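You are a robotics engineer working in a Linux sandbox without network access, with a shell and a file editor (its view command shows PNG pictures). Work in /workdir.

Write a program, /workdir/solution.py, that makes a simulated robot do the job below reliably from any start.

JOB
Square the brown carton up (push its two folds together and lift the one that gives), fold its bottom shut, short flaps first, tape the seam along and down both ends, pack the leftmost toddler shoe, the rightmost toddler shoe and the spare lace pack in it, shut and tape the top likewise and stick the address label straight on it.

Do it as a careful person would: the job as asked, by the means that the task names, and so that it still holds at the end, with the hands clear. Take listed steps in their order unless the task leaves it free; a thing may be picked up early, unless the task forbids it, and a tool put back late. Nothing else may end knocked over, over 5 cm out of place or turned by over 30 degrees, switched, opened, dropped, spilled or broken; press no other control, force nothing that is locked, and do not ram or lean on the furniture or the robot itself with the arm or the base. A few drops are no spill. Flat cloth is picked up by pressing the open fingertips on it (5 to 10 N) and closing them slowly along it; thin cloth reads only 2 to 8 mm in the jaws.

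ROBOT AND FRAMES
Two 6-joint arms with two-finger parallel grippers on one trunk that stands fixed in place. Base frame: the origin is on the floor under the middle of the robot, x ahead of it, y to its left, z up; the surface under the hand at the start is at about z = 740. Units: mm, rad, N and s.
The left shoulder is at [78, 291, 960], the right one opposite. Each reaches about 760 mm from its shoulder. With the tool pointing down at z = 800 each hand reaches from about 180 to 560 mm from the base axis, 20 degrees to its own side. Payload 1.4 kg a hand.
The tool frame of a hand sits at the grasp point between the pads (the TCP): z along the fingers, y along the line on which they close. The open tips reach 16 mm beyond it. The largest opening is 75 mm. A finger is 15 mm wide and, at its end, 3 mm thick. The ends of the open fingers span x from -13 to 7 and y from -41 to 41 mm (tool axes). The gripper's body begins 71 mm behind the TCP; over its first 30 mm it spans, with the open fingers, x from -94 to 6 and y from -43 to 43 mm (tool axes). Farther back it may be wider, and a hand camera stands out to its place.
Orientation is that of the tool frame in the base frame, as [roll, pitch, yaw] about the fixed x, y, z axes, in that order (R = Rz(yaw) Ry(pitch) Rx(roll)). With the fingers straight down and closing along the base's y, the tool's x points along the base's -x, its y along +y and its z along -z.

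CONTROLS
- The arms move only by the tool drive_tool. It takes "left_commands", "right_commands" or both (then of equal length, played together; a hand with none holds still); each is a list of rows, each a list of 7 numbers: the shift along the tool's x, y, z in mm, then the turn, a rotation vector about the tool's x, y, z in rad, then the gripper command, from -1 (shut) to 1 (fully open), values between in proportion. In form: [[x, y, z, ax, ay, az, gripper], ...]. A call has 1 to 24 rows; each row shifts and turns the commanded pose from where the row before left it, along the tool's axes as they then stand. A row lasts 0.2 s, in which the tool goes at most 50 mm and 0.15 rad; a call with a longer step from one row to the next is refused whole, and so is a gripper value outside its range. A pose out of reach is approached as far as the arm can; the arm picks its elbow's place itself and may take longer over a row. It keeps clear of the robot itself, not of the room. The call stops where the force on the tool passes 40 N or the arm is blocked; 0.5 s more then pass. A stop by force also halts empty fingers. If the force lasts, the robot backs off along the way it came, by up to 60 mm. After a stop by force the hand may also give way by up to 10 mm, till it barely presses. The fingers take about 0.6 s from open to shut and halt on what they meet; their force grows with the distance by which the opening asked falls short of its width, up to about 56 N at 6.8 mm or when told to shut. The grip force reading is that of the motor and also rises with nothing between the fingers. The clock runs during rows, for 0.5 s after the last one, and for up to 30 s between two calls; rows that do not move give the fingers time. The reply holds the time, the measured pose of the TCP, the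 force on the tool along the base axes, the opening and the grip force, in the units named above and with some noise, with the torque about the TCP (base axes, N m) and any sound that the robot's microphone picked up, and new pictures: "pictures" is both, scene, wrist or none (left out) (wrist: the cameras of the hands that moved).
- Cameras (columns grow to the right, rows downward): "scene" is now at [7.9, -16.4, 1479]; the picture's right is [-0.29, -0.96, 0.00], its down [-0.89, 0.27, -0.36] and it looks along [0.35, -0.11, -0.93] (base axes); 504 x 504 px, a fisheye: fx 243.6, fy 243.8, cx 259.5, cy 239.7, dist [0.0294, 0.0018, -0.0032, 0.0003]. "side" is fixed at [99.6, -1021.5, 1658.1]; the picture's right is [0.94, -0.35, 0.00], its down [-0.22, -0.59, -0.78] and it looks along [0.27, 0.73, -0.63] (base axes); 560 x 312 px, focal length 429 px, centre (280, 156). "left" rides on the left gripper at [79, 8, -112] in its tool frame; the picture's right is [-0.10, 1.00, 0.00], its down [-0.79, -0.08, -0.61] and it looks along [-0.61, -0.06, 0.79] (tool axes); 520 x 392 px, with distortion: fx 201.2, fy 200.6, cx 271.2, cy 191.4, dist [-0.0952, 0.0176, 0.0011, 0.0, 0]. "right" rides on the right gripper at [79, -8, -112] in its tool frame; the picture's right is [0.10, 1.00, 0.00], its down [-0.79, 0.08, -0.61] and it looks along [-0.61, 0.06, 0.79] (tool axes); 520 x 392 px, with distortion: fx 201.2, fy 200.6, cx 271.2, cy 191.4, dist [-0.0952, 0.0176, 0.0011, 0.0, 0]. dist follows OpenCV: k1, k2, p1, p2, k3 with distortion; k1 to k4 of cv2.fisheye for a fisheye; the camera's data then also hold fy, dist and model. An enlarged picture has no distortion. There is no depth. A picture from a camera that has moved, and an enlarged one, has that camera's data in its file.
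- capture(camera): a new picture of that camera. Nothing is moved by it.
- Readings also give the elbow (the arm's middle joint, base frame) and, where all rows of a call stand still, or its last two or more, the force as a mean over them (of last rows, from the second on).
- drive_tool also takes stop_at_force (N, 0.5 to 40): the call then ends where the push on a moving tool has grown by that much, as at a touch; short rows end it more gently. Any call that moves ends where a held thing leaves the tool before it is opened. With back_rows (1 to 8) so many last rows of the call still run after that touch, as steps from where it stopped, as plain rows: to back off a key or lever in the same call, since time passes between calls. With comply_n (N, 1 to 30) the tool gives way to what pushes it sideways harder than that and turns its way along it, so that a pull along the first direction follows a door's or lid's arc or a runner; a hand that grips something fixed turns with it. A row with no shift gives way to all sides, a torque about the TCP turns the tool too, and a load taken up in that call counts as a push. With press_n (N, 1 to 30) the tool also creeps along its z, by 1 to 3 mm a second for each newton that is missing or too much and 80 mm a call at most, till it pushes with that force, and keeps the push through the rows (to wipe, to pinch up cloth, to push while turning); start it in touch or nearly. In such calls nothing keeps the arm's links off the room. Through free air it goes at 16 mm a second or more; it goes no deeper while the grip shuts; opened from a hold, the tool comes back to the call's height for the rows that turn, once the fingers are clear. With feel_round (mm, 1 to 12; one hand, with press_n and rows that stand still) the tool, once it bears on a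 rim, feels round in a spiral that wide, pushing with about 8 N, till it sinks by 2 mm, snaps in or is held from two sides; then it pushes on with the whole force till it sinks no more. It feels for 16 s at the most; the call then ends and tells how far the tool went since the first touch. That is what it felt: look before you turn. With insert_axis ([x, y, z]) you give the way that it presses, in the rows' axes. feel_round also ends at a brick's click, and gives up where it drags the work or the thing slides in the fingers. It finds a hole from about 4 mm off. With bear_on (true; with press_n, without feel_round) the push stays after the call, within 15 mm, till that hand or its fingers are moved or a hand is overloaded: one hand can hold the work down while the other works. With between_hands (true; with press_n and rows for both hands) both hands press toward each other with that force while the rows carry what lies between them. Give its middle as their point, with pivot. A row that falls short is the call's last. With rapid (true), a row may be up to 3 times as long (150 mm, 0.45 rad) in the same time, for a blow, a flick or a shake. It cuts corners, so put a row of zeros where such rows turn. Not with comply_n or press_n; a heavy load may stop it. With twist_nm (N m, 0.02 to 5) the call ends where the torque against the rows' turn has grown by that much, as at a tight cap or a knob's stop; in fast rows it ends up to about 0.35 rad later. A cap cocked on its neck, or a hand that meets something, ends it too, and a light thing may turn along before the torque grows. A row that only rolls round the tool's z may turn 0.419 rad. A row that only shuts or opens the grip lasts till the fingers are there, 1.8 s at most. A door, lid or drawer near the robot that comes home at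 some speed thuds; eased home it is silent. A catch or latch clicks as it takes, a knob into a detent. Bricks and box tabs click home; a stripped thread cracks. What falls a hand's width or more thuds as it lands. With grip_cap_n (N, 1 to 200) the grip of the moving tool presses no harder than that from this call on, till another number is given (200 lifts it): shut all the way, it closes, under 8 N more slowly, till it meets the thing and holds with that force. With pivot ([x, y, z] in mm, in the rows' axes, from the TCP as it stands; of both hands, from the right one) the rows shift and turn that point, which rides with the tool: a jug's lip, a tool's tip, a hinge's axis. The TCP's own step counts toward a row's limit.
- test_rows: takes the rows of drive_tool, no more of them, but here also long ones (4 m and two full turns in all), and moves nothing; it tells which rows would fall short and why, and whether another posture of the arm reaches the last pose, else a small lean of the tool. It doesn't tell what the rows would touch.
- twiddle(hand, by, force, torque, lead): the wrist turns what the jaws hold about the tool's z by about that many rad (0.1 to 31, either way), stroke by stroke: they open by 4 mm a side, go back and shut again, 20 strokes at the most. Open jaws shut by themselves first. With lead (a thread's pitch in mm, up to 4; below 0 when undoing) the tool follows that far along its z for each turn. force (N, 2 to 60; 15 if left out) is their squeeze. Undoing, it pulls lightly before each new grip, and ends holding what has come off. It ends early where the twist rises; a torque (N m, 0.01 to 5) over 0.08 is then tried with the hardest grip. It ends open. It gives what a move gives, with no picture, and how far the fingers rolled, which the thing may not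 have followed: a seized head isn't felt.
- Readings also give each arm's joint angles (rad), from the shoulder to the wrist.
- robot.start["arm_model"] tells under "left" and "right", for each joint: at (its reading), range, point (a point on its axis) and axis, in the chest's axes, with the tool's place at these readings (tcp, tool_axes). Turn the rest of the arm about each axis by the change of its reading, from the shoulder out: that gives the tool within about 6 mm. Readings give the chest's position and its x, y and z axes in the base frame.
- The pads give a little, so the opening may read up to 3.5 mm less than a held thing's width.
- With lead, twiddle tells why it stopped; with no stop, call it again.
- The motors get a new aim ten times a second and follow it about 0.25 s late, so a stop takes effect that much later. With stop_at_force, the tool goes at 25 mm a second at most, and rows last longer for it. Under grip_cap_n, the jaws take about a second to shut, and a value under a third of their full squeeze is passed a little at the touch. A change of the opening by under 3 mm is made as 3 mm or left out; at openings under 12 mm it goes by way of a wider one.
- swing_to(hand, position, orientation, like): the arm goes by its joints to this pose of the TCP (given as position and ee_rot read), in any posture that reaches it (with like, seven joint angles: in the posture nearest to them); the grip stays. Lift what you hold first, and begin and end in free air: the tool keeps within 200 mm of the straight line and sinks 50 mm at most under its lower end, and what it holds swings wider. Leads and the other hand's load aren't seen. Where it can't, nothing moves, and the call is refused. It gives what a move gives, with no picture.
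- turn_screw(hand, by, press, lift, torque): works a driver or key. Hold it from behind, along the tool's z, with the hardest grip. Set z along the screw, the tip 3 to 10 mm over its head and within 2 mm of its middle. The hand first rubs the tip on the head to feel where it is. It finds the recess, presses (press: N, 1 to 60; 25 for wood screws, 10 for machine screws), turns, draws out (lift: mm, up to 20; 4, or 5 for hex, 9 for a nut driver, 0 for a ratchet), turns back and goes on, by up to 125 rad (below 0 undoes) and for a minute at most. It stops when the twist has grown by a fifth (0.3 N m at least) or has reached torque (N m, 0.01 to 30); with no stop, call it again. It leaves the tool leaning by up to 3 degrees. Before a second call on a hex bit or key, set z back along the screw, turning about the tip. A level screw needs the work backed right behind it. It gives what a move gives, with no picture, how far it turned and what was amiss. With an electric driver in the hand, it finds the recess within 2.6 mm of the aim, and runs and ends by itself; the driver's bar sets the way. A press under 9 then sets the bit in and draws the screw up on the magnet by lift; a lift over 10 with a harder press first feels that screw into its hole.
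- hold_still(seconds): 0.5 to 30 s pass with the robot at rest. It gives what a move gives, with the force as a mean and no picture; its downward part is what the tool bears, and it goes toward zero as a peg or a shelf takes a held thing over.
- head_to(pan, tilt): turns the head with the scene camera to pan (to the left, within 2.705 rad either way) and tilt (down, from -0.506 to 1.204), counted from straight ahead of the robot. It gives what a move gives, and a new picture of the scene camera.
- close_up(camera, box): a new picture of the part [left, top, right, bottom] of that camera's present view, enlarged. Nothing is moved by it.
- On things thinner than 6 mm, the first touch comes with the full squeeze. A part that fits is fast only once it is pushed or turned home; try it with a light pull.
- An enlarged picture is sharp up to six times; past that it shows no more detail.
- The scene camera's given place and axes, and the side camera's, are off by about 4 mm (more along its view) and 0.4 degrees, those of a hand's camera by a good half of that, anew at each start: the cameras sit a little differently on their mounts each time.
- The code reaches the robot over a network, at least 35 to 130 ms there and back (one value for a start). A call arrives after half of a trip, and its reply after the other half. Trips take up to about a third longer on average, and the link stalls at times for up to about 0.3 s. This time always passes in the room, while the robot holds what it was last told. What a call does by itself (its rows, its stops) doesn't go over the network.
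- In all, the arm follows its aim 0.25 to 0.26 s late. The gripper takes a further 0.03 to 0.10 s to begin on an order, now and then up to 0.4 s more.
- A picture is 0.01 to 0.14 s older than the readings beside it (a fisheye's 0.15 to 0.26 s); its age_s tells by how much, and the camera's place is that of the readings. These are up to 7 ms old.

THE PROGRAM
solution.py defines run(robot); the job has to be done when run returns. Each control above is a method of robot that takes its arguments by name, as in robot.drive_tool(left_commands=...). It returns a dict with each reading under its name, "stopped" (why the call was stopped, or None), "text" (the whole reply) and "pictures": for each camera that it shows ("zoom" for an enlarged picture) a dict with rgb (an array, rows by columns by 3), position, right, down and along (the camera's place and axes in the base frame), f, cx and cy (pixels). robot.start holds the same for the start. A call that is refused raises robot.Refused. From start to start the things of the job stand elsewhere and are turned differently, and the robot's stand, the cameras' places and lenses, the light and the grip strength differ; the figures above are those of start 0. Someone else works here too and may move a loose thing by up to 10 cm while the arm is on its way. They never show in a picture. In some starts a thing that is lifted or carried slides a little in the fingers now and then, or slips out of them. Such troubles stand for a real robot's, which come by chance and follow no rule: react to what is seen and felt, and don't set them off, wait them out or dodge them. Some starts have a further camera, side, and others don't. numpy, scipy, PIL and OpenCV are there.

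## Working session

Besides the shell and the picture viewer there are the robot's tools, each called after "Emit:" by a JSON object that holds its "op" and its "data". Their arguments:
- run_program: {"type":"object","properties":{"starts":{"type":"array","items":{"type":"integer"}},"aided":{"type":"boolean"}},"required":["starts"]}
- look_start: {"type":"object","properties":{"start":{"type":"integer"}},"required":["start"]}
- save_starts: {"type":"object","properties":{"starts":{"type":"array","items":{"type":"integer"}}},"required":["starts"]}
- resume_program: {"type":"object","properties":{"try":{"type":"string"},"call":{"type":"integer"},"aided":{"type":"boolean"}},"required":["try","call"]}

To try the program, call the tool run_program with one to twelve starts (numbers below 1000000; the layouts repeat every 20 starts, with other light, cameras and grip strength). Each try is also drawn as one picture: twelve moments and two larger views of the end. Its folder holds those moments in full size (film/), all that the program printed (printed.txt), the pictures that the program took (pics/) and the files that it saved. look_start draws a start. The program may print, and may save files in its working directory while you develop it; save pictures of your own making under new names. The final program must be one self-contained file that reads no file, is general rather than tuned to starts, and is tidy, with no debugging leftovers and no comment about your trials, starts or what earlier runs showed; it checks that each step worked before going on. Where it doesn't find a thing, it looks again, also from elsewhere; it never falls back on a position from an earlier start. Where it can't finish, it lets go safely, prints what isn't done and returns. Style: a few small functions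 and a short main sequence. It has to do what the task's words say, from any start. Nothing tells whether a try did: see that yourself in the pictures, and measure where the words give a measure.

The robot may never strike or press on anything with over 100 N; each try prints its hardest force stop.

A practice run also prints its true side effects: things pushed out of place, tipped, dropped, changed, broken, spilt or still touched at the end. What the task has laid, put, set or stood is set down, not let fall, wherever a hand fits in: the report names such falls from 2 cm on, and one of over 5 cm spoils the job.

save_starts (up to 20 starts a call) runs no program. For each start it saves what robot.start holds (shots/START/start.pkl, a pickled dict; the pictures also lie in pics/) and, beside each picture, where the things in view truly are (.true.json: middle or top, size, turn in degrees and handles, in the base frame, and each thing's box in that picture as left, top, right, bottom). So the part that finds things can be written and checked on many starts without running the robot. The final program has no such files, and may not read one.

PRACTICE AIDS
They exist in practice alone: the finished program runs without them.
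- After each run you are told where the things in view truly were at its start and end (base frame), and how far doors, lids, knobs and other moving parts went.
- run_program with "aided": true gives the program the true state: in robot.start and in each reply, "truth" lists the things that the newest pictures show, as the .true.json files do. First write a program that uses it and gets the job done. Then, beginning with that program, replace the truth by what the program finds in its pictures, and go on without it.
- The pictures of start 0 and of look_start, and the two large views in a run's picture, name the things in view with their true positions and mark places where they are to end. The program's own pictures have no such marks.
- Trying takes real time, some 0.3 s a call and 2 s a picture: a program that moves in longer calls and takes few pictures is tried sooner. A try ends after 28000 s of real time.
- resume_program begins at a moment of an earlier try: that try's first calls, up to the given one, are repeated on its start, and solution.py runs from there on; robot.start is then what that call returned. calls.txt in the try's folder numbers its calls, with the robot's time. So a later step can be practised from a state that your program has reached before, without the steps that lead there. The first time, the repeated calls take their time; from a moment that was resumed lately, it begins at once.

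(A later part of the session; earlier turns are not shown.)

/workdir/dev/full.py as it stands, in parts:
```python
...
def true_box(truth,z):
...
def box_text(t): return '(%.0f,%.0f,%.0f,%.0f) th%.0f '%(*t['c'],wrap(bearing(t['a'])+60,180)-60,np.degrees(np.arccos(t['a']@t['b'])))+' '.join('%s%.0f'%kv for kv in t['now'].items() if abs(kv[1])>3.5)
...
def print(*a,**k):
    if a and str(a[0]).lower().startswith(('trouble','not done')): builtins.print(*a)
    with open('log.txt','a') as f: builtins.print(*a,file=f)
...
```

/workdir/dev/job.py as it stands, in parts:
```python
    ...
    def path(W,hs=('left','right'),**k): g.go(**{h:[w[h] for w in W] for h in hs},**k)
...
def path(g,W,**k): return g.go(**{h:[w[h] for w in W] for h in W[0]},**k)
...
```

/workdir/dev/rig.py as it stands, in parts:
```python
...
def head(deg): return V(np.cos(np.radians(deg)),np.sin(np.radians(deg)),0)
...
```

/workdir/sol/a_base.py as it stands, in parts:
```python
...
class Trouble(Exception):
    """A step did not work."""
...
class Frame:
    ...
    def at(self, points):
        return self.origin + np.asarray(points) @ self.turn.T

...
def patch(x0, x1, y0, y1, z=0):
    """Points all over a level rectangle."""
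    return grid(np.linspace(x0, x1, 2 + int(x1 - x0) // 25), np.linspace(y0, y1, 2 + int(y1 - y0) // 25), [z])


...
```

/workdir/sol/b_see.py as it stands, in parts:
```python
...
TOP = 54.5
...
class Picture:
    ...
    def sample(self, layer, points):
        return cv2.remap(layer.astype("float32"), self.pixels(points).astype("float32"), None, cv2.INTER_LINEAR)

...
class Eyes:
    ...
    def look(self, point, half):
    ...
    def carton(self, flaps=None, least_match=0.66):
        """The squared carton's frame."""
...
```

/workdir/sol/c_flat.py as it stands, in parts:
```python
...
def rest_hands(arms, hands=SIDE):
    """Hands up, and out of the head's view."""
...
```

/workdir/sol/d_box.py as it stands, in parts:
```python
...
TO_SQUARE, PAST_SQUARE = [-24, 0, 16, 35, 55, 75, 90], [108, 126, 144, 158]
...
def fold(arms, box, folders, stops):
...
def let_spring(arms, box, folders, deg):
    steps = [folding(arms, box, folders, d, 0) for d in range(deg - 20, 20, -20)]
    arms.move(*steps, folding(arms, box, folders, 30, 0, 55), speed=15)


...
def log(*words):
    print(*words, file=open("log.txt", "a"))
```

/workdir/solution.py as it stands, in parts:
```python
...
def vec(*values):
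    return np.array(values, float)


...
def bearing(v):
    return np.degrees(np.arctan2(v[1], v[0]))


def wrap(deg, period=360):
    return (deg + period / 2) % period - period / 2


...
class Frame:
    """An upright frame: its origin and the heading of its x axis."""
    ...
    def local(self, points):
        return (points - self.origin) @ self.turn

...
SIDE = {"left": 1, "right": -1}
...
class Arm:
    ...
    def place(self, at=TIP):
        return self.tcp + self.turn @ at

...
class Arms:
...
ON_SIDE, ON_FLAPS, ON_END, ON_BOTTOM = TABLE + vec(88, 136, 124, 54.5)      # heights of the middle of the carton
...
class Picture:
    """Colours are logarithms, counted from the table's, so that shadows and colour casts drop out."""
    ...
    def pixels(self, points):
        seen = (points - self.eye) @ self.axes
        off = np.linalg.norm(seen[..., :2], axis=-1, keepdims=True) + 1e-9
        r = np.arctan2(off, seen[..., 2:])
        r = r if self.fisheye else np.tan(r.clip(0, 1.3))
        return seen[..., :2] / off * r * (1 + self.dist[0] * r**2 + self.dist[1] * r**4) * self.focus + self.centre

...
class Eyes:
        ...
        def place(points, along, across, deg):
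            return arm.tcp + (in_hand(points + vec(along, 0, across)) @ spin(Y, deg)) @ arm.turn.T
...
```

```bash
cd /workdir && for r in 105_start206 110_start224; do sed -n '/== 4stand/,/== 6fold/p' runs/$r/log.txt | sed "s/array(//g; s/[]()',[]//g; s/  */ /g" | cut -c1-110; done
```

```text
== 4stand_up: call 113 t214
 box 393-218876-44 th83 bb-9
 box 407-215877-50 th89 bb-9 lb20 q1.00/0.80
# fold 0 l 1. 1. 4. 0.1 0.1 0.3 r -1. -2. 0. -0.8 -0.8 0.6
# fold 16 l -2. -1. -3. -0.7 0.1 0.6 r -5. 3. -0. 0.9 -1. 0.6
# fold 35 l 7. -1. 9. 2.6 0.2 0.6 r -2. 0. 0. -4. -0.6 0.8
# fold 55 l -6. -1. -2. 5.6 0.2 -1.7 r 13. -3. 1. -7.7 -1.4 1.6
# fold 75 l -10. -1. -1. 1.5 0.2 -1.4 r 29. 1. 0. -1.3 -1.6 1.4
# fold 90 l -12. 2. -17. -0.8 0.3 -2.8 r 13. 5. -0. 4.1 -0.9 0.7
# fold 108 l -13. 1. -31. -1.9 0.2 -6. r 8. 3. 0. 7.7 -0.5 0.3
# fold 126 l -25. 2. -41. -4.4 0.3 -9. r 7. 3. 1. 9.5 -0.2 0.1
# fold 144 l -36. 3. -49. -6.7 0.3 -9.1 r 6. 2. 0. 11.8 0.1 -0.2
# fold 158 l -38. 2. -55. -7.4 0.2 -8. r 6. 2. 0. 13.5 0.4 -0.4
 > 390-208876-48 th88 bb-9 lb32 rb-4
== 5fold_left_flap: call 152 t281
 box 390-206876-48 th88 bb-9 lb22
# fold 0 l 3. -0. 3. 0.2 -0.1 0.3 r -3. -1. 0. -0.1 -0.1 -0. 
# fold 16 l -1. -1. -1. 4.9 -0.1 0.2 r 5. 2. 4. -4.1 -0.3 -0.4
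# fold 35 l 1. -1. 0. 4.3 -0.1 -0. r -6. -1. -1. -4.3 -0.2 -2. 
# fold 55 l 0. 0. 2. 5.7 -0.5 0.7 r -0. 1. 2. -5.2 0.3 -2.3
# fold 75 l 0. 2. 1. 4. -0.3 1.1 r 1. -0. 1. -3.6 0.2 -3.1
# fold 90 l 1. 2. 2. 2.4 0. 1.4 r -0. -1. 0. -2.3 0. -3.2
# fold 96 l 0. 1. 2. 1.5 0.3 1.9 r 0. -0. -2. -1.7 0.2 -3.9
 > 388-208877-47 th88 bb-9 lb22 rb102
# fold 65 l 6. 0. 6. 3.7 0.1 -5.7 r 9. 4. 8. -1.2 -0.1 -1.8
# fold 90 l 1. -1. 12. 0. 0.2 -4.2 r -2. 4. 1. 0.6 0.4 -2.4
# fold 108 l 6. -3. 9. -1.6 -0. -3.1 r -3. 4. -11. 1.8 1.8 -6.3
# fold 126 l -3. 0. -7. -3.1 -0.1 -3.4 r -18. -3. -25. 2.2 2.3 -10. 
# fold 144 l -12. -1. -19. -4.5 -0.3 -4.9 r -18. -6. -26. 3.6 1.5 -9.1
# fold 158 l 3. -1. 5. -5.2 -0.3 -2.9 r -2. -11. -2. 4.4 0.3 -8.1
 > 394-208876-46 th88 bb-9 lb165 rb159
== 6fold_right_flap: call 184 t333
== 4stand_up: call 111 t213
 box 418-191877-40 th83 bb-13
 box 430-183876-48 th90 bb-13 lb29
# fold 0 l 0. -1. 0. 0.4 -0. -0.3 r 1. -1. -0. -0.6 -0.2 -0.1
# fold 16 l -1. -0. 1. -0.6 -0.1 0.2 r -8. 1. -2. 0.9 0.6 -1. 
# fold 35 l 2. 0. 0. 1.7 0.1 -0.1 r -2. -2. -1. -3.1 -0.5 -0.4
# fold 55 l 6. 1. -2. 2.1 0.2 -2.5 r -2. -2. -0. -2.5 -0.8 -0.3
# fold 75 l 8. 0. 0. 2. 0.2 -4.2 r -2. -2. -0. -2.6 -1.1 -0.2
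# fold 90 l -0. -0. 4. 0.1 0.2 -3.7 r -1. -2. -0. -2.9 -1.3 -0.1
# fold 108 l 5. -1. 5. -1.4 0. -3.2 r -4. 0. -1. -1. -1.3 -0.1
# fold 126 l 8. 0. 5. -2.2 0.1 -2.2 r -4. 0. -1. -0.1 -1. -0.2
# fold 144 l 10. 1. -0. -2.5 0.2 -1.6 r -1. 1. -0. 0.4 -0.8 -0.3
# fold 158 l 8. -1. -1. -2.3 0.1 -1.1 r 2. 1. -0. 0.2 -0.7 -0.4
 > 422-182876-46 th88 bb-13 lb154
== 5fold_left_flap: call 145 t273
 box 420-180876-46 th89 bb-13 lb70
# fold 0 l 2. -2. 2. 0.6 -0.1 -0.3 r -6. 1. 1. -0.6 -0.2 0.5
# fold 16 l -2. -1. -1. 5.4 -0.3 -0.1 r 3. 0. 1. -4.7 -0.1 -0.7
# fold 35 l -1. -1. -0. 4.2 -0.4 0.1 r -5. -1. 0. -4.9 -0.2 -1.9
# fold 55 l -1. -1. -0. 3.6 -0.4 0.2 r -6. 0. 1. -4.5 -0.2 -2.9
# fold 75 l -0. 1. 0. 2.6 -0.3 0.4 r -8. -0. 1. -3.9 -0.2 -3.4
# fold 90 l -0. 1. 0. 2. -0.2 0.6 r -0. -1. 1. -2.6 -0.4 -3.5
# fold 96 l -1. -0. 0. 1.2 -0. 0.8 r -0. -1. -3. -2. -0.3 -4.3
 > 422-186876-44 th88 bb-13 lb71 rb98
# fold 65 l 4. -3. 17. 0.7 -0.2 -1.5 r 13. 4. 10. -0.7 -0.3 -1.7
# fold 90 l 14. -2. 12. -0.3 -0.3 -1.5 r 1. 5. 1. 1.5 0.2 -2.3
# fold 108 l 9. 1. 4. -0.9 -0.2 -1.5 r -8. -1. -1. 2.2 0.3 -2.5
# fold 126 l 8. 1. 1. -1.5 -0.1 -1.3 r -12. -7. -6. 2.6 0.1 -3.1
# fold 144 l 7. 2. -3. -1.9 0.1 -1.2 r -8. -6. -7. 3.2 -0.1 -3.5
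# fold 158 l 4. -1. -4. -2.1 -0.1 -0.9 r -9. -5. -8. 3.2 -0.3 -4. 
 > 424-187876-44 th90 bb-13 lb161 rb160
== 6fold_right_flap: call 173 t321
```

```bash
cd /workdir && cp solution.py /workdir/dev/built_112.py && cat > dev/peek.py <<'E'
import sys; sys.path.insert(0,'/workdir/dev')
from full import *
import builtins
def run(robot):
    r=robot.capture(camera='scene'); head=Picture(r['pictures']['scene']); u,v=head.pixels(vec(430,-180,880)).astype(int).tolist()
    r=robot.close_up(camera='scene',box=[u-80,v-80,u+80,v+80]); t=true_box(r['truth'],ON_FLAPS); F=Frame(*t['c'],wrap(bearing(t['a'])+60,180)-60); A=Arms(robot)
    builtins.print(box_text(t),[F.local(A[h].place()).round() for h in SIDE])
    for h in SIDE: robot.capture(camera=h)
E
cp dev/peek.py solution.py
```

```text
(no output)
```

Emit:
{"op": "resume_program", "data": {"try": "112_start267", "call": 162, "aided": true}}

```text
start 267: the program ran to its end; ended at 289 s after 4 calls; force stops 0; side effects: none; picture: runs/113_start267/film.png
truly, at the start (base frame, mm): toddler shoe middle [590.0, 62.0, 771.0], turned -132.0 degrees; brown carton inside top [347.0, -106.0, 828.0], turned -135.0 degrees; toddler shoe middle [527.0, -2.0, 771.0], turned -138.0 degrees; spare lace pack middle [679.0, 78.0, 754.0], turned 140.0 degrees; address label middle [669.0, -86.0, 815.0], turned -135.0 degrees; brown carton back wall middle [260.0, -259.0, 752.0], turned to 178.0 degrees (shut 90.0, open 0.0); brown carton back top flap middle [327.0, -324.0, 752.0], turned to 0.0 degrees (shut 90.0, open 0.0); brown carton left wall middle [404.0, -112.0, 749.0], turned to 2.0 degrees (shut 90.0, open 0.0); brown carton front top flap middle [446.0, -203.0, 742.0], turned to 0.0 degrees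 (shut 90.0, open 0.0); brown carton back bottom flap middle [193.0, -193.0, 752.0], turned to 0.0 degrees (shut 90.0, open 0.0); brown carton left top flap middle [468.0, -176.0, 749.0], turned to 0.0 degrees (shut 90.0, open 0.0); brown carton front bottom flap middle [312.0, -72.0, 742.0], turned to 0.0 degrees (shut 90.0, open 0.0); brown carton left bottom flap middle [340.0, -49.0, 749.0], turned to 0.0 degrees (shut 90.0, open 0.0); label feeder middle [687.0, -104.0, 777.0], turned -135.0 degrees; red tape gun middle [187.0, -582.0, 769.0], turned 45.0 degrees; carton leaflet middle [625.0, -499.0, 873.0], turned -135.0 degrees
truly, at the end (base frame, mm): brown carton middle [377.0, -266.0, 876.0], turned -43.0 degrees; toddler shoe middle [590.0, 62.0, 771.0], turned -132.0 degrees; brown carton inside top [436.0, -203.0, 921.0], turned -43.0 degrees; toddler shoe middle [527.0, -2.0, 771.0], turned -138.0 degrees; spare lace pack middle [679.0, 78.0, 754.0], turned 140.0 degrees; address label middle [669.0, -86.0, 815.0], turned -135.0 degrees; brown carton right bottom flap middle [508.0, -268.0, 957.0], turned to 39.5 degrees (shut 90.0, open 0.0); brown carton left bottom flap middle [380.0, -153.0, 926.0], turned to 86.9 degrees (shut 90.0, open 0.0); brown carton back bottom flap middle [504.0, -139.0, 970.0], turned to -8.6 degrees (shut 90.0, open 0.0); brown carton left wall middle [349.0, -122.0, 876.0], turned to 87.7 degrees (shut 90.0, open 0.0); brown carton front bottom flap middle [378.0, -266.0, 970.0], turned to 1.0 degrees (shut 90.0, open 0.0); brown carton right wall middle [528.0, -287.0, 876.0], turned to 87.7 degrees (shut 90.0, open 0.0); brown carton back wall middle [500.0, -143.0, 876.0], turned to 92.3 degrees (shut 90.0, open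 0.0); brown carton left top flap middle [350.0, -123.0, 787.0], turned to 1.0 degrees (shut 90.0, open 0.0); brown carton right top flap middle [528.0, -288.0, 787.0], turned to -0.0 degrees (shut 90.0, open 0.0); brown carton back top flap middle [499.0, -144.0, 783.0], turned to 0.8 degrees (shut 90.0, open 0.0)
truly, parts that move: brown carton back wall turns from 90 (shut) to 0 (open) degrees: 178 at the start, 45 to 178 on the way, 92.3 at the end; brown carton back top flap turns from 90 (shut) to 0 (open) degrees: 0 at the start, -0.5 to 0.8 on the way, 0.8 at the end; brown carton left wall turns from 90 (shut) to 0 (open) degrees: 2 at the start, 2 to 135 on the way, 87.7 at the end; brown carton front top flap turns from 90 (shut) to 0 (open) degrees: 0 at the start, 0 to 2.3 on the way, 0.7 at the end; brown carton back bottom flap turns from 90 (shut) to 0 (open) degrees: 0 at the start, -29.5 to 0 on the way, -8.6 at the end; brown carton left top flap turns from 90 (shut) to 0 (open) degrees: 0 at the start, 0 to 4 on the way, 1 at the end; brown carton front bottom flap turns from 90 (shut) to 0 (open) degrees: 0 at the start, 0 to 1 on the way, 1 at the end; brown carton left bottom flap turns from 90 (shut) to 0 (open) degrees: 0 at the start, 0 to 155.7 on the way, 86.9 at the end
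(438,-204,876,-43) th88 bb-9 lb87 rb40 [array([-99.,  -0., 120.]), array([ 58.,  13., 105.])]
```

```bash
cd /workdir && tools/e <<'E'
sub(D,'''        fold(arms, box, [left_folder, right_folder], [35, 65, 90] + PAST_SQUARE)
        let_spring(arms, box, [left_folder, right_folder], 158)
    rest_hands(arms)
    eyes.flaps = (90, 70, 0, 0)
''','''        box = eyes.carton((90, 45, 0, 0))
        fold(arms, box, [left_folder, right_folder], [25, 65, 90] + PAST_SQUARE)
        let_spring(arms, box, [left_folder, right_folder], 158)
    rest_hands(arms)
    if eyes.carton((90, 70, 0, 0)).origin[2] == ON_FLAPS and eyes.gaping():
        raise Trouble("the right flap hasn't stayed down")
''')
sub(B,'''    def roller(self):''','''    def gaping(self):
        """Whether the carton's dark inside shows where the right flap should lie."""
        picture = self.look(self.box.origin + TOP * Z, 65)
        left, right = (np.median(picture.sample(picture.light, self.box.at(patch(x, x + 50, -50, 10, 50))[None])) for x in (-110, 50))
        print("   gaping", round(right - left))
        return right < left - 24

    def roller(self):''')
E
cat sol/c_flat.py
```

```text
lint done


# ---------------------------------------------------------------- the flat carton

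UPRIGHT = tool(-Z, -Y)
FLAT_AREA = patch(-FOLD, FOLD, -136, 136)
FOLD_HANDS = patch(-FOLD - 92, -FOLD, 0, 80), patch(FOLD, FOLD + 34, -15, 40)      # the room that they need
VIEWS = {       # places of a hand's camera, and the side of the hand that it is on
    "left": [(240, 50, 1000, -120), (330, 150, 1000, 150), (420, 150, 1000, 90), (420, -50, 1000, 30),
             (240, -150, 1060, 0), (330, 150, 1000, 30), (240, -50, 1000, 120)],
    "right": [(500, -250, 1000, 60), (240, -350, 1060, 30), (240, -350, 1000, 120), (240, -50, 1000, 150),
              (240, -50, 1060, -30), (240, -350, 1060, -60), (420, -350, 1000, -90)]}


def at_rest(hand, swing=0, reach=0):
    out = heading(swing)
    return Goal(SHOULDER[hand] + np.clip(reach, 175 + abs(swing), 470) * out + (20 if reach else 70) * Z, tool(slant(out, 10), -out))


REST = {"left": at_rest("left"), "right": at_rest("right", -65)}


def rest_hands(arms, hands=SIDE):
    """Hands up, and out of the head's view."""
    for _ in range(4):
        rest = {hand: REST[hand] for hand in hands if np.linalg.norm(arms[hand].place() - REST[hand].point) > 30}
        low = {hand: Z * (930 - arms[hand].place()[2]) for hand in rest if arms[hand].place()[2] < 920}
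        if not rest:
            return arms.regain(hands)
        with suppress(Trouble):
            if low:
                arms.shift(30, **low)
            arms.travel(rest)
    raise Trouble("the hands don't come clear")


def look_for(arms, eyes, kind, count=1):
    """Things of a kind: seen by the head, or else by a hand's camera from several sides."""
    hand, known = "right" if kind is GUN else "left", eyes.places.get(kind.name)
    middle, within = (vec(280, -480, TABLE), 380) if kind is GUN else (vec(450, -20, TABLE), 500)
    views = [at_rest(hand, swing) for swing in ((-65, -30, 0, -90) if kind is GUN else (-30, 30, 0))]
    if known and eyes.box:
        middle, within, way = known[0].origin, 80 + 70 * count + 40 * eyes.failures, known[0].origin - SHOULDER[hand]
        views.insert(0, at_rest(hand, bearing(way), np.hypot(*way[:2]) - 70))
    found = [] if eyes.box else eyes.find(kind, middle, within, count)
    for view in views:
        if len(found) == count:
            break
        arms.travel({hand: view._replace(jaw=75)})
        found = eyes.find(kind, middle, within, count, eyes.peek(hand, view.point))
        if len(found) < count or not eyes.box:
            found = max(eyes.find(kind, middle, within, count), found, key=len)
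    if len(found) < count:
        raise Trouble(f"the {kind.name} can't be found")
    rightmost = (known or sorted(found, key=lambda thing: -thing.origin[1]))[-1]
    eyes.places[kind.name] = sorted(found, key=lambda thing: -np.linalg.norm(thing.origin - rightmost.origin))
    return eyes.places[kind.name][0]


def look_round(arms, eyes):
    rest_hands(arms)
    for kind, count in ((FLAT, 1), (SHOE, 2), (PACK, 1), (LABEL, 1), (GUN, 1)):
        look_for(arms, eyes, kind, count)
    eyes.survey()


def calibrate(arms, eyes, hand):
    """Learn where a hand truly is by its readings, from its views of the flat carton."""
    rest_hands(arms)
    arm, flat, views = arms[hand], look_for(arms, eyes, FLAT), []
    for *eye, side in VIEWS[hand]:
        turn = tool(vec(360, -170, TABLE) - eye, heading(side)) @ spin(Y, 22)
        arms.move({hand: Goal(vec(*eye), turn, 75, NIL, HAND_CORNERS[0])}, speed=45, wait=2)
        views.append((eyes.peek(hand, flat.origin), arm.angles))
    arms.move({hand: REST[hand]}, speed=45)
    flaws, error, fitting = arm_flaws(hand, flat, views)
    print("  ", hand, *flaws.round(1), "%.2f" % fitting)
    if fitting < 0.5 or flat.apart(look_for(arms, eyes, FLAT)) > 8:
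        raise Trouble(f"the views of the {hand} hand don't agree")
    arm.flaws, eyes.errors[hand] = flaws, error


def footing(eyes, flat):
    """How far from the table's edge a fingertip is that stands beside the left fold."""
    return eyes.support(flat.at(vec(-FOLD - 15, 0, 0)))


def squaring_spot(eyes, flat):
    """Where the flat carton, about square to the robot, and the hands at its folds have room."""
    def cost(spot):
        rooms = (*[eyes.room(spot.at(area)) for area in (FLAT_AREA, *FOLD_HANDS)], spot.at(FLAT_AREA)[:, 0].min() - 166,
                 footing(eyes, spot) - 30, min(eyes.room(flat.toward(spot, part).at(FLAT_AREA)) for part in np.linspace(0.15, 1, 7)))
        return flat.apart(spot) + 10 * abs(spot.deg + 90) + sum(max(0, 20 - room)**2 for room in rooms) / 2
    return min((Frame(x, y, TABLE, deg) for x, y, deg in grid(range(316, 401, 8), range(-330, -60, 8), [-90, -95, -100])), key=cost)


def slide_flat(arms, eyes, flat, end):
    """Press a fingertip of each hand on the flat carton, far apart, and take it along."""
    places = patch(-FOLD + 25, FOLD - 25, -110, 110, 10)
    places = places[np.minimum(flat.at(places), end.at(places))[:, 0] > 280]
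    across = flat.toward(end, 0.5).at(places)[:, 1]
    room = vec(*[min(55, eyes.room(np.array([flat.at(place), end.at(place)]) + 50 * X)) for place in places])

    def tips(part, up, press=0, drag=0):
        step = {}
        for hand, k in SIDE.items():
            point = places[np.argmax(k * across + 2 * room)] + up * Z
            way = flat.toward(end, part + 0.1).at(point) - flat.toward(end, part - 0.1).at(point)
            push = drag * way / (np.linalg.norm(way) + 1) - Z * press
            step[hand] = Goal(flat.toward(end, part).at(point), tool(slant(X, 4), -X), 0, push)
        return step
    arms.travel(tips(0, 90))
    arms.settle(tips(0, 15))
    arms.move(tips(0, 0), tips(0, 0, 5), speed=6, wait=1)
    arms.move(*[tips(part, 0, 5, 3.5) for part in np.linspace(0.2, 1, 5)], speed=10, wait=2)
    arms.move(tips(1, 0), tips(1, 30), speed=10)


def lay_out(arms, eyes):
    """Bring the flat carton to where there is room to square it up."""
    spot = None
    for _ in range(7):
        rest_hands(arms)
        flat = look_for(arms, eyes, FLAT)
        spot = spot or squaring_spot(eyes, flat)
        if flat.apart(spot) < 20 and flat.at(FLAT_AREA)[:, 0].min() > 170 and footing(eyes, flat) > 25:
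            return flat
        slide_flat(arms, eyes, flat, flat.toward(spot, 1 / np.ceil(flat.apart(spot) / 130)))
    raise Trouble("the flat carton doesn't come free")


def fold_stop(flat, point, lean, push=NIL):
    """The left fingertip as a stop at the left fold."""
    return flat.goal(point, tool(slant(X, lean), -Y), 0, push, 16 * Z)


def clamp_folds(arms, flat):
    """Set a fingertip on the table beside each fold, and push the carton against the left one."""
    def tips(up, press, gap=25, push=0):
        return {"left": fold_stop(flat, vec(-FOLD - 15, 0, up), 37, push * X - press * Z),
                "right": flat.goal(vec(FOLD - 2 + gap, 0, up + 16), UPRIGHT, 0, -push * X - press * Z * 0.7, NIL)}
    arms.travel(tips(100, 0))
    arms.settle(tips(15, 0))
    arms.move(tips(0, 0), tips(0, 3.5), speed=5, wait=1)
    arms.move(tips(0, 3.5, -29), tips(0, 3.5, -23, 9), speed=5, wait=2)
    if abs(span(arms) - 2 * FOLD + 3) > 20:
        raise Trouble("the fingertips aren't at the folds")
    return flat.moved(-23, 0, 0)


def span(arms):
    return np.linalg.norm(arms.left.place(16 * Z) - arms.right.place(16 * Z))


def open_up(arms, eyes):
    """Push the folds together, lift the right one over its dead point and bend the creases well past square."""
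    flat = clamp_folds(arms, lay_out(arms, eyes))
    stop, start, width = flat.local(arms.left.place(16 * Z)), flat.local(arms.right.tcp), span(arms)
    last = np.interp(flat.origin[1], [-338, -258, -150, -70], [-10, 70, 70, 150])      # how far the left fold is slid along
    aside = max(last, 70)

    def corner(deg, slid):
        return start + vec(170 * (cos(deg) - 1) + slid - 5, 0, 170 * sin(deg) - 2)

    def hold(deg, slid, push):
        return fold_stop(flat, stop + (vec(slid, 0, 14) if slid else 0), np.clip(deg - 60, tilt, 52), push * X - Z * (0 if slid else 2))

    def lift(deg, slid, push, jaw=0):
        below = 14 + 0.3 * np.clip(deg - 25, 0, 30)
        point = corner(deg, slid) + vec(1 + 0.28 * below + jaw / 2, 0, 16 - below)
        return {"left": hold(deg, slid, push),
                "right": flat.goal(point, UPRIGHT, jaw, -push * unit(corner(deg, 0) - stop - 13 * Z), NIL)}

    def fork(deg, push, slid=aside, out=0, drag=0):
        turn = tool(slant(X, deg / 2 - 90), -Y)
        depth = 25 * cos(deg / 2) / sin(deg / 2) - 16 - out
        return {"right": flat.goal(corner(deg, slid) + turn[:, 2] * depth, turn, 50, turn[:, 2] * push - X * drag, NIL)}
    for most, tilt in ((16.5, 39), (18, 47), (20, 51), (22, 49)):       # well tilted, the left tip bears between the plies
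        arms.move(lift(8, 0, 12), lift(8, 0, most), speed=6, wait=7)
        arms.move(lift(15, 0, 12), lift(25, 0, 8), lift(40, 0, 5), speed=6)
        print("   span", most, span(arms) - width)
        if span(arms) < width - 10:
            break
    if not 10 < width - span(arms) < 42:
        arms.move(lift(0, 0, 5), speed=6)
        raise Trouble("the carton doesn't open")
    arms.move(*[lift(deg, 0, push) for deg, push in ((60, 3), (80, 2))], speed=8)
    arms.move(lift(80, 1, 1), lift(80, aside, 1), lift(90, aside, 1, 25), lift(100, aside, 1, 50), speed=10, wait=1)
    leaning = tool(slant(X, -40), -Y)
    arms.move({"right": flat.goal(corner(100, aside) + vec(6, 0, 6), leaning, 50, NIL, vec(0, 25, 16))}, speed=8, wait=1)
    arms.move(*[{**fork(deg, 2), "left": hold(deg, aside, 2)} for deg in (100, 113)], speed=8, wait=1)
    arms.shift(12, left=flat.turn @ vec(-130, 0, 200))
    eyes.box = flat.moved(last - 85, 0, ON_SIDE - TABLE)
    arms.move(fork(125, 3), fork(135, 3), fork(143, 3), speed=8, wait=10)
    arms.move(fork(136, 2, last, drag=min(2, (aside - last) / 10)), speed=8, wait=2)
    arms.move(*[fork(deg, 0, last, out) for deg, out in ((130, 0), (115, 0), (100, 5), (90, 15), (90, 60))], speed=8)
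    rest_hands(arms)


def square_up(arms, eyes):
    if not eyes.box:
        open_up(arms, eyes)
    if abs(eyes.carton(OPEN).shear) > 20:
        raise Trouble("the carton doesn't stay square")
```

```bash
cd /workdir && cat sol/e_tape.py sol/f_pack.py sol/g_label.py
```

```text
# ---------------------------------------------------------------- taping
# The gun's frame is at its middle as it lies on its side, with x from the handle to the roller.

ROLLER, HANDLE, GUN_WEIGHT = vec(141, -50, 0), vec(-50, -17.5, -4), (vec(25, 0, 0), 4.6)
GUN_GRASP = tool(slant(X, 5), X)
LANE = np.r_[grid(range(-116, 117, 3), [-6, 6], [TOP + 1]), grid([-124], [-6, 6], range(14, 42, 3))]


def in_hand(point):
    return (point - HANDLE) @ GUN_GRASP


def at_gun(gun, up, jaw=None):
    """The right hand at the gun's handle; close to the robot's plate it comes in aslant."""
    gap = np.linalg.norm((abs(gun.at(HANDLE)) - PLATE_CORNER).clip(0))
    away = spin(X, np.interp(gap, [55, 95], [14, 0]))
    return {"right": gun.goal(HANDLE + 29 * Z + away @ Z * up, away @ GUN_GRASP, jaw, NIL, NIL)}


def whereabouts(arms, eyes, kind):
    """The frame of the leftmost thing of a kind. After a failure it is looked for anew."""
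    if eyes.failures:
        with suppress(Trouble):
            look_for(arms, eyes, kind, len(eyes.places[kind.name]))
    return eyes.places[kind.name][0]


def come_over(arms, eyes, hand, kind, above):
    """Bring a hand over the place where a thing was last seen, and make sure of it with the hand's camera.
    After a failure the head has just looked for it, and that will do."""
    places = eyes.places[kind.name]
    arms.travel(above(places[0], 150))
    arms.settle(above(places[0], 0), within=4)
    thing = eyes.thing_from(hand, kind) or eyes.failures and places[0]
    if not thing or thing.apart(places[0]) > (28 if kind is SHOE else 45) + 10 * eyes.failures:
        arms.move(above(places[0], 150))
        raise Trouble(f"the {kind.name} isn't where it was")
    along = places[0].local(thing.origin)[0] * (kind is SHOE)       # seen end on, this is unsure
    places[0] = thing.moved(np.clip(along * 0.6, -9, 9) - along, 0, 0)
    return places[0]


def reach_down(arms, hand, over):
    """Lower the open hand round a low thing till its tips meet the table, and lift them just clear of it."""
    arms.settle(over(6), speed=10)
    for up in range(0, -40, -6):
        arms.move(over(up), speed=6, trim=3)
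        if arms[hand].miss()[2] < -4:
            break
    print("   table at", round(up - arms[hand].miss()[2]))
    arms.settle(over(min(4, up - arms[hand].miss()[2] + 6)), speed=6)


def take_gun(arms, eyes):
    whereabouts(arms, eyes, GUN)
    gun = come_over(arms, eyes, "right", GUN, lambda gun, up: at_gun(gun, 70 + 0.7 * up, 56))
    reach_down(arms, "right", lambda up: at_gun(gun, up))
    if not 16 < arms.grip("right", 0) < 28:
        raise Trouble("the right hand missed the tape gun")
    arms.right.load, arms.right.source = (in_hand(GUN_WEIGHT[0]), GUN_WEIGHT[1]), arms.right.source or arms.right.goal
    arms.move(at_gun(gun, 10), at_gun(gun, 230), speed=14)


def put_back(arms, hand):
    """Set what a hand carries down where it was taken."""
    arm = arms[hand]

    def over(up):
        closing = arm.source.turn[:, 1]
        return {hand: arm.source._replace(point=arm.source.point + up * unit(Z - closing * closing[2]))}
    arms.travel(over(230), 25)
    arms.settle(over(30), speed=15)
    arms.move(over(2), speed=6, trim=2)
    arm.load = NIL, 0
    arms.move(over(0), speed=5, wait=1)
    arms.grip(hand, min(75, arm.opening + 33))
    arms.move(over(50), over(170), speed=20)
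    arm.source = None


class Roller:
    """Guides the gun's roller in the carton's frame: by place along a face, by force into it."""

    def __init__(self, arms, box):
        self.arms, self.box, self.at = arms, box, in_hand(ROLLER)
        self.x, self.z, self.force, self.heard = 0, 0, NIL, ""

    def goal(self, x, z, pitch, push=NIL, y=0, yaw=0):
        nose = vec(cos(pitch), 0, -sin(pitch))
        turn = spin(Z, yaw) @ np.c_[nose, np.cross(-Y, nose), -Y] @ GUN_GRASP
        return {"right": self.box.goal(vec(x, y, z), turn, 0, push, self.at)}

    def hover(self, x):
        self.arms.travel(self.goal(x, TABLE + 250 - self.box.origin[2], 90), 25)

    def go(self, x, z, pitch, push_x=None, push_z=None, speed=6, yaw=0):
        """Where no push is given, the force that the last step lacked is added; sideways it gives way beyond 5 N."""
        push = vec(self.force[0] if push_x is None else push_x, self.force[1], self.force[2] if push_z is None else push_z)
        self.arms.move(self.goal(x, z, pitch, push, 0, yaw), speed=speed)
        self.heard += self.arms.heard
        force = push + self.arms.right.strain() @ self.box.turn
        aside = self.arms.right.stiffness() @ self.box.turn[:, 1] @ self.box.turn
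        self.force = np.clip(force - aside / aside[1] * (force[1] - np.clip(force[1], -5, 5)), -30, 30)
        self.x, y, self.z = self.box.local(self.arms.right.place(self.at))
        log("  %d %d %d > %d %d %d F" % (x, z, pitch, self.x, y, self.z), *self.force.round(1), self.arms.heard.split("\n")[0], truly(self))

    def listen(self, end):
        if "rip" not in self.heard:
            raise Trouble(f"no tape ran off at the carton's {end} end")

    def correct(self, x, z):
        """Take the roller to be at (x, z), as felt from the carton's faces."""
        self.at = self.at + self.box.turn @ vec(x - self.x, 0, z - self.z) @ self.arms.right.turn
        self.x, self.z = x, z

    def align(self, eyes):
        """See how far to the side the roller truly is."""
        arm, across = self.arms.right, self.box.turn[:, 1]
        off = (eyes.roller() - arm.place(self.at)) @ across
        self.at = self.at + off * across @ arm.turn


def side_hold(box, up, press=0, pull=0):
    """The left fingertip on the back flap, out of the gun's way."""
    return {"left": box.goal(vec(-75, 64, TOP + 3 + up), aslant(36, -46, -170), 0, -press * Z - pull * X)}


def tape_first_end(roller):
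    """Press the tape on the right end wall, roll up it and over the edge."""
    roller.go(163, 0, 92, 0, 0, speed=15)
    roller.go(146, 0, 92, -1.5)
    for push in (-3, -5.5):
        roller.go(roller.x, 0, 92, push)
    wall = roller.x
    for z in (8, 20, 32):
        roller.go(wall, z, 92, -6)
    roller.listen("right")
    for z in range(38, 100, 5):
        roller.go(wall, z, 92, -2.2)
        if roller.x < wall - 12:
            break
    else:
        raise Trouble("the roller doesn't come over the carton's edge")
    over = roller.z + 4
    for inside in (21, 30):
        roller.go(wall - inside, over, 92, 0, 0)
        roller.go(wall - inside, over - 4, 92, None, -1.5)
        roller.go(wall - inside, roller.z - 3, 92, None, -7)
        if roller.x < wall - 12:
            break
        roller.go(wall + 4, over + 6, 92, 0, 0)
    roller.go(wall - 40, roller.z, 92, None, -7)
    roller.correct(roller.x + 135 - wall, 65)


def roll_to(roller, x, press=8):
    """The roller doesn't slide sideways, so it is steered the way that it is pushed."""
    pitch = np.interp(x, [-110, -20, 60, 100], [22, 60, 88, 92])
    roller.go(x, roller.z, pitch, None, -press, yaw=-1.3 * roller.force[1])


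def tape_far_end(roller):
    """Roll on till the roller drops over the edge, then down the left end wall, and tip the blade into the tape."""
    for x in (*range(45, -91, -15), *range(-104, -180, -7)):
        if x >= -104:
            top = roller.z
        roll_to(roller, x, 8 if x > -100 else 5.5)
        if roller.z < top - 10:
            break
    roller.force = NIL
    roller.go(roller.x - 10, top - 28, 18)
    roller.go(roller.x - 3, top - 36, 18)
    idle, roller.heard = roller.force[0], ""
    roller.go(roller.x, top - 36, 18, idle + 1.6)
    for down, pitch in ((36, 18), (46, 20), (55, 23), (62, 27)):
        roller.go(roller.x, top - down, pitch, idle + 5)
        if roller.force[2] < -9:
            raise Trouble("the gun catches on the carton's edge")
    for pitch in range(35, 66, 6):
        roller.go(roller.x, top - down, pitch, idle + 4.6)
        if "snap" in roller.arms.heard:
            break
    roller.listen("left")
    roller.arms.move(roller.goal(roller.x - 25, top - down, 38), roller.goal(roller.x - 35, top + 25, 38, y=-35), speed=12)


def tape_seam(arms, eyes, box):
    roller = Roller(arms, box)
    roller.hover(125)
    roller.go(165, 95, 92, 0, 0, speed=15)
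    roller.go(165, 20, 92, 0, 0, speed=15)
    roller.align(eyes)
    tape_first_end(roller)
    for x in (80, 60):
        roll_to(roller, x)
    arms.move(straddle(box, 35), speed=10)
    arms.move(side_hold(box, 35))
    arms.settle(side_hold(box, 10))
    arms.move(side_hold(box, 0), side_hold(box, 0, 9), side_hold(box, 0, 17, 1.5), speed=6, trim=3)
    tape_far_end(roller)
    roller.hover(100)
    arms.move(side_hold(box, 0), side_hold(box, 60), speed=15)


def tape(arms, eyes):
    if eyes.carton().apart(station(eyes, eyes.box.origin[2])) > 25 and eyes.flaps == AJAR:
        let_go_of_end(arms, steer(arms, eyes, Y, 47, STATIONS), Y, 47)
    take_gun(arms, eyes)
    hold_shut(arms, eyes)
    tape_seam(arms, eyes, eyes.box)
    put_back(arms, "right")
    rest_hands(arms)
    eyes.carton(SHUT)
    if eyes.tape_on(LANE) < 0.95:
        raise Trouble("the tape doesn't cover the seam")

# ---------------------------------------------------------------- packing

Grasp = namedtuple("Grasp", "height squeeze turns tilts end")
GRASPS = {SHOE.name: Grasp(30, 25, [0], (28, 36, 44, 20, 12), vec(-40, 0, 12)),
          PACK.name: Grasp(23, 16, (0, 180), (40, 44, 32, 25, 14, 4, -10), vec(-22, 0, 0))}
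FLOOR = -46.5


def at_thing(thing, kind, tilt, up=0, jaw=None):
    return {"left": thing.goal(Z * (GRASPS[kind.name].height + up), aslant(tilt, 0, 180), jaw, NIL, NIL)}


def over_thing(thing, kind, tilt, up=0):
    return at_thing(thing.moved(-tilt, 0, 0), kind, tilt, 72 + up, 75)


def awkward(step, box, height):
    """How far a hand has to lean for a step, plus how much too near its arm comes to a carton of this height."""
    (hand, goal), = step.items()
    if lean(hand, goal) > 30:
        return 180
    balls, radii = arm_balls(*forward(hand, posture(hand, goal)))
    gap = (outside(abs(box.local(balls)) - [124, 89, height]) - radii).min()
    return lean(hand, goal) + max(0, 22 - gap) / 2


def best_grasp(kind, source, box, *later):
    """The turn and the tilt of the left hand that suit a thing's place best, and its later ones too,
    and how awkward they are."""
    def fault(grasp):
        turn, tilt = grasp
        return max(3, *[awkward(step(source.turned(turn), kind, tilt), box, TOP + 86) for step in (over_thing, at_thing)],
                   *[lean("left", at_thing(place, kind, tilt)["left"]) / 3 for place in later])
    best = min(grid(GRASPS[kind.name].turns, GRASPS[kind.name].tilts), key=fault)
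    return *best, fault(best)


def take(arms, eyes, kind, turn, tilt, off=NIL):
    """Grip the leftmost thing of a kind, so far off its middle. Tell the way from it to where the arm is at ease."""
    def above(thing, up):
        return over_thing(thing.turned(turn).moved(*off), kind, tilt, up)
    thing = come_over(arms, eyes, "left", kind, above).turned(turn).moved(*off)
    if kind is PACK:
        reach_down(arms, "left", lambda up: at_thing(thing, kind, tilt, up))
    else:
        arms.move(at_thing(thing, kind, tilt), speed=10, trim=2)
    if not 30 < arms.grip("left", 0, GRASPS[kind.name].squeeze) < 68:
        raise Trouble(f"the left hand missed the {kind.name}")
    inward = (SHOULDER["left"] - thing.origin) * [1, 1, 0]
    return unit(inward) * min(1, np.linalg.norm(inward) / 150 - 2)


def fetch(arms, eyes, kind):
    """Take a far thing by its near end and draw it nearer. Tell where it is then."""
    nearer = take(arms, eyes, kind, 0, 48, GRASPS[kind.name].end)
    arms.shift(10, left=45 * nearer + 6 * Z)
    arms.shift(6, left=-6 * Z)
    arms.grip("left", 70)
    arms.shift(20, left=30 * nearer + 90 * Z)
    thing = eyes.places[kind.name][0]
    thing.origin += 45 * nearer
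    return thing


def pack(arms, eyes, kind, x, y, up=0):
    """Lower a thing through the middle of the opening, then aside and against the right wall."""
    box, thing = eyes.carton(), whereabouts(arms, eyes, kind)
    for _ in range(3):
        if best_grasp(kind, thing, box)[2] > 12 and np.linalg.norm(thing.origin - SHOULDER["left"]) > 550:
            thing = fetch(arms, eyes, kind)
    turn, tilt, _ = best_grasp(kind, thing, box, box.moved(x, y, FLOOR + up), box.moved(x, 0, FLOOR + 150))
    nearer = take(arms, eyes, kind, turn, tilt)
    arms.left.load, arms.left.source = (NIL, 0.8), arms.left.goal
    arms.shift(15, left=70 * Z)
    arms.shift(25, left=145 * Z + 70 * nearer)

    def at(x, y, up, dip=0):
        return at_thing(box.moved(x, y, FLOOR), kind, tilt - dip, up)
    dip = max(0, tilt - 28) * (kind is SHOE)        # toe first, so that the hand's camera clears the left flap
    arms.travel(at(28, 0, 205 + dip, dip), 30)
    arms.settle(at(28, 0, 200 + dip, dip))
    arms.move(at(28, 0, 165, dip), at(x, 0, 150, dip), at(x, 0, 74), at(x + 6, y, 72), speed=10, trim=2)
    arms.move(at(x + 6, y, up - 3), speed=8, wait=1, trim=2)
    if arms.left.opening < 20 or arms.left.miss()[2] < -32:
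        raise Trouble(f"the {kind.name} hasn't gone into the carton")
    log("pack", tilt, arms.left.opening, arms.left.miss())
    arms.left.load, arms.left.source = (NIL, 0), None
    width = arms.grip("left", 0, 2)       # held loosely, it settles
    log("settled", width, arms.left.miss())
    spy("packed")
    arms.grip("left", width + 13)
    eyes.places[kind.name].pop(0)
    eyes.chart()
    arms.move(at(x, y, 60), at(x, 0, 85), at(x, 0, 200), speed=15)
    rest_hands(arms)
    spy("packed")


# ---------------------------------------------------------------- the label
# The label's frame is at its middle, with x from its free end toward the feeder.

# The fingers point skew degrees off the label's x; they dip by themselves, and pitch about the label's y.
Hold = namedtuple("Hold", "hand skew camera dip pitch")
HOLDS = [Hold("left", skew, camera, 0, pitch) for pitch in (15, 25, 34) for skew in (0, -15, 15, -30, 30) for camera in (90, -90)]
HOLDS += [Hold("right", skew, -90, dip, 10) for dip in (10, 24, 36) for skew in (50, 60, 40)]
PINCH = -38       # between the label's end and the feeder's lip
PAPER, LIP = 0.25, 1.2      # jaws that read more hold these


def fingers_on_label(hold):
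    return tool(slant(heading(hold.skew), 90 - hold.dip), heading(hold.skew + hold.camera))


def at_label(label, hold, x, up, jaw=None, back=0):
    turn = spin(Y, hold.pitch) @ fingers_on_label(hold)
    return {hold.hand: label.goal(vec(x, -hold.skew / 6, up) - back * heading(hold.skew), turn, jaw, NIL, TIP + 3 * Z)}


def label_hold(box, label):
    """The first way to take the label that is within reach and clear of the carton."""
    return min(HOLDS, key=lambda hold: max(3, *[awkward(at_label(label, hold, PINCH, 0, back=back), box, TOP) for back in (0, 42)]))


def take_label(arms, eyes, box):
    """Pinch the label's free end and draw it off the feeder. Tell how to hold it level."""
    label = (eyes.find(LABEL, eyes.places[LABEL.name][0].origin, 140) or [look_for(arms, eyes, LABEL)])[0].moved(0, 0, 75)
    hold = label_hold(box, label)
    print("  ", hold)
    x, low = PINCH - 4 * sin(hold.skew)**2 + min(5 * eyes.failures, 10), -8 * sin(hold.dip + hold.pitch)
    arms.travel(at_label(label, hold, x, 130, 0, 48))
    arms.settle(at_label(label, hold, x, 65, back=52))
    label = eyes.label_from(hold.hand, label)
    arms.settle(at_label(label, hold, x, 0, 52, 43))
    for _ in range(5):
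        arms.settle(at_label(label, hold, x, low), speed=8)
        spy(hold.hand)
        opening = arms.grip(hold.hand, 0)
        print("   opening", x, opening)
        if opening < LIP:
            arms.move(*[at_label(label, hold, x - out, up) for out, up in ((10, 6), (30, 25), (65, 65), (85, 140))], speed=8)
            return hold._replace(dip=0, pitch=12)
        arms.grip(hold.hand, 40)
        x -= 5
    raise Trouble("the fingers don't get hold of the label")


def true_up(arms, eyes, hold):
    """Show the label to the head, with the carton behind it. Tell where and how to hold it so that it lands straight."""
    arms.travel(at_label(eyes.box.moved(0, -24, TOP), hold, -80, 130, 0), 20)
    arms.settle(at_label(eyes.box.moved(0, -24, TOP), hold, -85, 100), speed=10)
    spy("label")
    aside, deg = eyes.label_in(hold)
    return eyes.box.moved(0, -41 - aside + (hold.skew - deg) / 6, TOP), hold._replace(skew=hold.skew - deg, pitch=38 + abs(hold.skew) / 6)


def presser(top, hand, x, up, press=0):
    """A fingertip on top of the carton."""
    turn = aslant(-12, 18, -120) if hand == "right" else aslant(40, -42, 135)
    return {hand: top.goal(vec(x, 14 * (hand == "left"), 3 + up), turn, 0, -press * Z)}


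def lay_label(arms, top, hold):
    """Let the hanging end touch down, lay the rest after it, and hold it down while the finger comes off."""
    other = "right" if hold.hand == "left" else "left"
    arms.travel(at_label(top, hold, -9, 140, 0), 20)
    arms.settle(at_label(top, hold, -9, 112), speed=10)
    spy(hold.hand)
    spy("label")
    arms.move(*[at_label(top, hold, x, up) for x, up in ((-10, 76), (-20, 54), (-30, 32), (-36, 15))], speed=6)
    spy("label")
    arms.travel(presser(top, other, 45, 110))
    arms.settle(presser(top, other, 36, 30))
    arms.move(presser(top, other, 36, 0), presser(top, other, 36, 0, 8), speed=6)
    arms.move(at_label(top, hold, -38, 20, 14), speed=4, wait=2)
    arms.move(at_label(top, hold, -45, 20, back=10), at_label(top, hold, -52, 28, back=42), speed=5)
    spy("label")
    arms.move(at_label(top.moved(0, 30 * SIDE[hold.hand], 0), hold, -52, 60, back=50))
    arms.move(presser(top, other, 36, 0), presser(top, other, 36, 25), speed=8)
    rest_hands(arms)
    spy("label")


def stick_label(arms, eyes):
    hold = take_label(arms, eyes, eyes.carton(SHUT))
    for _ in range(2):
        lay_label(arms, *true_up(arms, eyes, hold))
        with suppress(Trouble):
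            return stuck_label(eyes)
    raise Trouble("the label doesn't stay on the carton")


def stuck_label(eyes):
    for label in eyes.find(STUCK, eyes.carton(least_match=0.5).origin, 90):
        return label
    raise Trouble("the label isn't on the carton")


def press_label(arms, eyes):
    """Dab the label down all over; a stroke would drag the carton along."""
    label = stuck_label(eyes).moved(0, 0, 2 * TOP)
    arms.travel(presser(label, "right", 40, 60))
    for x, y in grid([40, 0, -40], [-22, 0, 22]):
        arms.move(*[presser(label.moved(0, y, 0), "right", x, up, press)
                    for up, press in ((18, 0), (0, 0), (0, 5), (0, 0), (18, 0))], speed=10)
    rest_hands(arms)
    spy("label")
    if abs(wrap(stuck_label(eyes).deg - eyes.box.deg, 180)) > 10:
        raise Trouble("the label is askew")
```

```bash
cd /workdir && python - <<'E'
import glob,re,numpy as np
for f in sorted(glob.glob('runs/10[45]_*/log.txt')+glob.glob('runs/110_*/log.txt')):
    out=[]
    for l in open(f):
        if l.startswith(('# fold 158','# fold 96','# fold 97')):
            a=[np.array(eval('['+x+']')) for x in re.findall(r'array\(\[(.*?)\]\)',l)]
            out.append('%s:%d/%d'%(l.split()[2],np.linalg.norm(a[0]),np.linalg.norm(a[2])))
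        if l.startswith('# roll'): out.append('r%d'%np.linalg.norm([float(x) for x in re.findall(r'-?\d+\.\d*',l)[:3]]))
    print(f[14:17],*out)
E
grep -h "^Trouble" runs/10[45]_*/log.txt runs/110_*/log.txt | cut -c1-70 | sort | uniq -c | sort -rn
```

```text
181 158:4/1 96:1/2 158:5/8 r10 r7 158:6/1 96:1/3 97:2/4 r2 r4
183 158:7/1 96:1/2 158:5/11 r5 r6 158:4/3 96:3/4 97:1/2 r17 r5
184 158:7/2 96:1/2 158:5/12 r10 r12
185 158:9/6 96:1/1 158:5/10 r6 r10 158:9/3 96:1/1 97:2/3 r39 r3
187 158:3/4 96:1/1 158:4/13 r10 r8 158:4/3 96:1/3 97:3/2 r26 r5
189 158:5/1 96:1/6 158:3/12 r7 r6 158:5/2 96:4/3 97:3/3 r6 r4
191 158:1/5 96:2/2 158:5/11 r9 r9 158:11/3 96:3/3 97:2/3 r22 r6
193
194 158:5/3 96:5/5 158:4/12 r8 r10 158:7/3 96:3/4 97:2/3 r14 r11
195 158:2/4 96:3/2 158:2/11 r7 r6 158:5/1 96:3/5 97:1/5 r5 r3
198 158:6/3 96:2/2 158:3/11 r6 r8 158:6/4 96:4/3 97:1/2 r5 r8
199 158:42/17 96:1/3 158:3/11 r8 r6 158:2/2 96:0/3 97:2/5 r10 r6
200 158:5/3 96:1/3 158:3/12 r4 r4 158:6/4 96:1/4 97:2/2 r15 r3
201 158:5/4 96:1/0 158:4/11 r7 r6 158:7/3 96:1/4 97:4/3 r2 r3
202 158:5/1 96:2/2 158:4/11 r8 r9 158:5/1 96:5/4 97:5/2
204 158:8/2 96:1/1 158:5/12 r14 r14
206 158:66/6 96:2/2 158:5/11 r10 r11 158:19/7 96:1/6 97:1/3 r12 r7
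209 158:3/1 96:4/4 158:4/11 r8 r8
210 158:7/6 96:3/5 158:4/10 r5 r6 158:4/2 96:5/3 97:1/7 r6 r3
211 158:4/3 96:1/2 158:4/12 r10 r10
212 158:6/4 96:1/2 158:4/11 r4 r5
213
214 158:7/2 96:5/5 158:4/12 r6 r5
216 158:7/2 96:2/1 158:5/13 r10 r10 158:6/8 96:2/2 97:1/3 r17 r6
222 158:4/2 96:1/1 158:1/12 r10 r12 158:2/3 96:1/1 97:2/2 r37 r7
224 158:8/2 96:1/3 158:5/13 r11 r12
226 158:5/1 96:2/3 158:5/10 r14 r10 158:5/1 96:1/6 97:1/4 r10 r9
229 158:4/1 96:2/1 158:4/11 r12 r8 158:3/5 96:5/3 97:1/2 r7 r4
231 158:2/4 96:3/5 158:4/12 r10 r10 158:5/1 96:1/5 97:2/1 r36 r9
232 158:4/2 96:1/1 158:5/10 r5 r6 158:6/3 96:1/2 97:2/8 r5 r4
233
234 158:7/2 96:1/2 158:3/13 r7 r5 158:5/3 96:1/1 97:2/5 r11 r7
     29 Trouble: an arm fell short
     11 Trouble: the shoe isn't where it was
     11 Trouble: something is in the way of a hand
     10 Trouble: the tape doesn't cover the seam
      7 Trouble: the lace pack isn't where it was
      6 Trouble: the tape gun isn't where it was
      6 Trouble: the lace pack hasn't gone into the carton
      6 Trouble: the carton doesn't open
      5 Trouble: the right hand missed the flap
      5 Trouble: the left hand missed the flap
      5 Trouble: the label isn't where it was
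      4 Trouble: the shoe hasn't gone into the carton
      3 Trouble: the long flaps aren't held shut
      2 Trouble: the left hand missed the lace pack
      1 Trouble: the tape gun isn't in the hand as it should be
      1 Trouble: the fingertips aren't at the folds
      1 Trouble: the fingers don't get hold of the label
      1 Trouble: stopped in row 8 (right hand): the held thing left the tool; 
      1 Trouble: stopped in row 8 (left hand): the force on the tool passed it
      1 Trouble: stopped in row 7 (left hand): the force on the tool passed it
      1 Trouble: stopped in row 6 (left hand): the held thing left the tool; t
      1 Trouble: stopped in row 5 (left hand): the held thing left the tool; t
      1 Trouble: stopped in row 5 (left hand): the force on the tool passed it
      1 Trouble: stopped in row 23 (left hand): the force on the tool passed i
      1 Trouble: stopped in row 15 (left hand): the arm was blocked (hand on s
      1 Trouble: no tape ran off at the carton's left end
```

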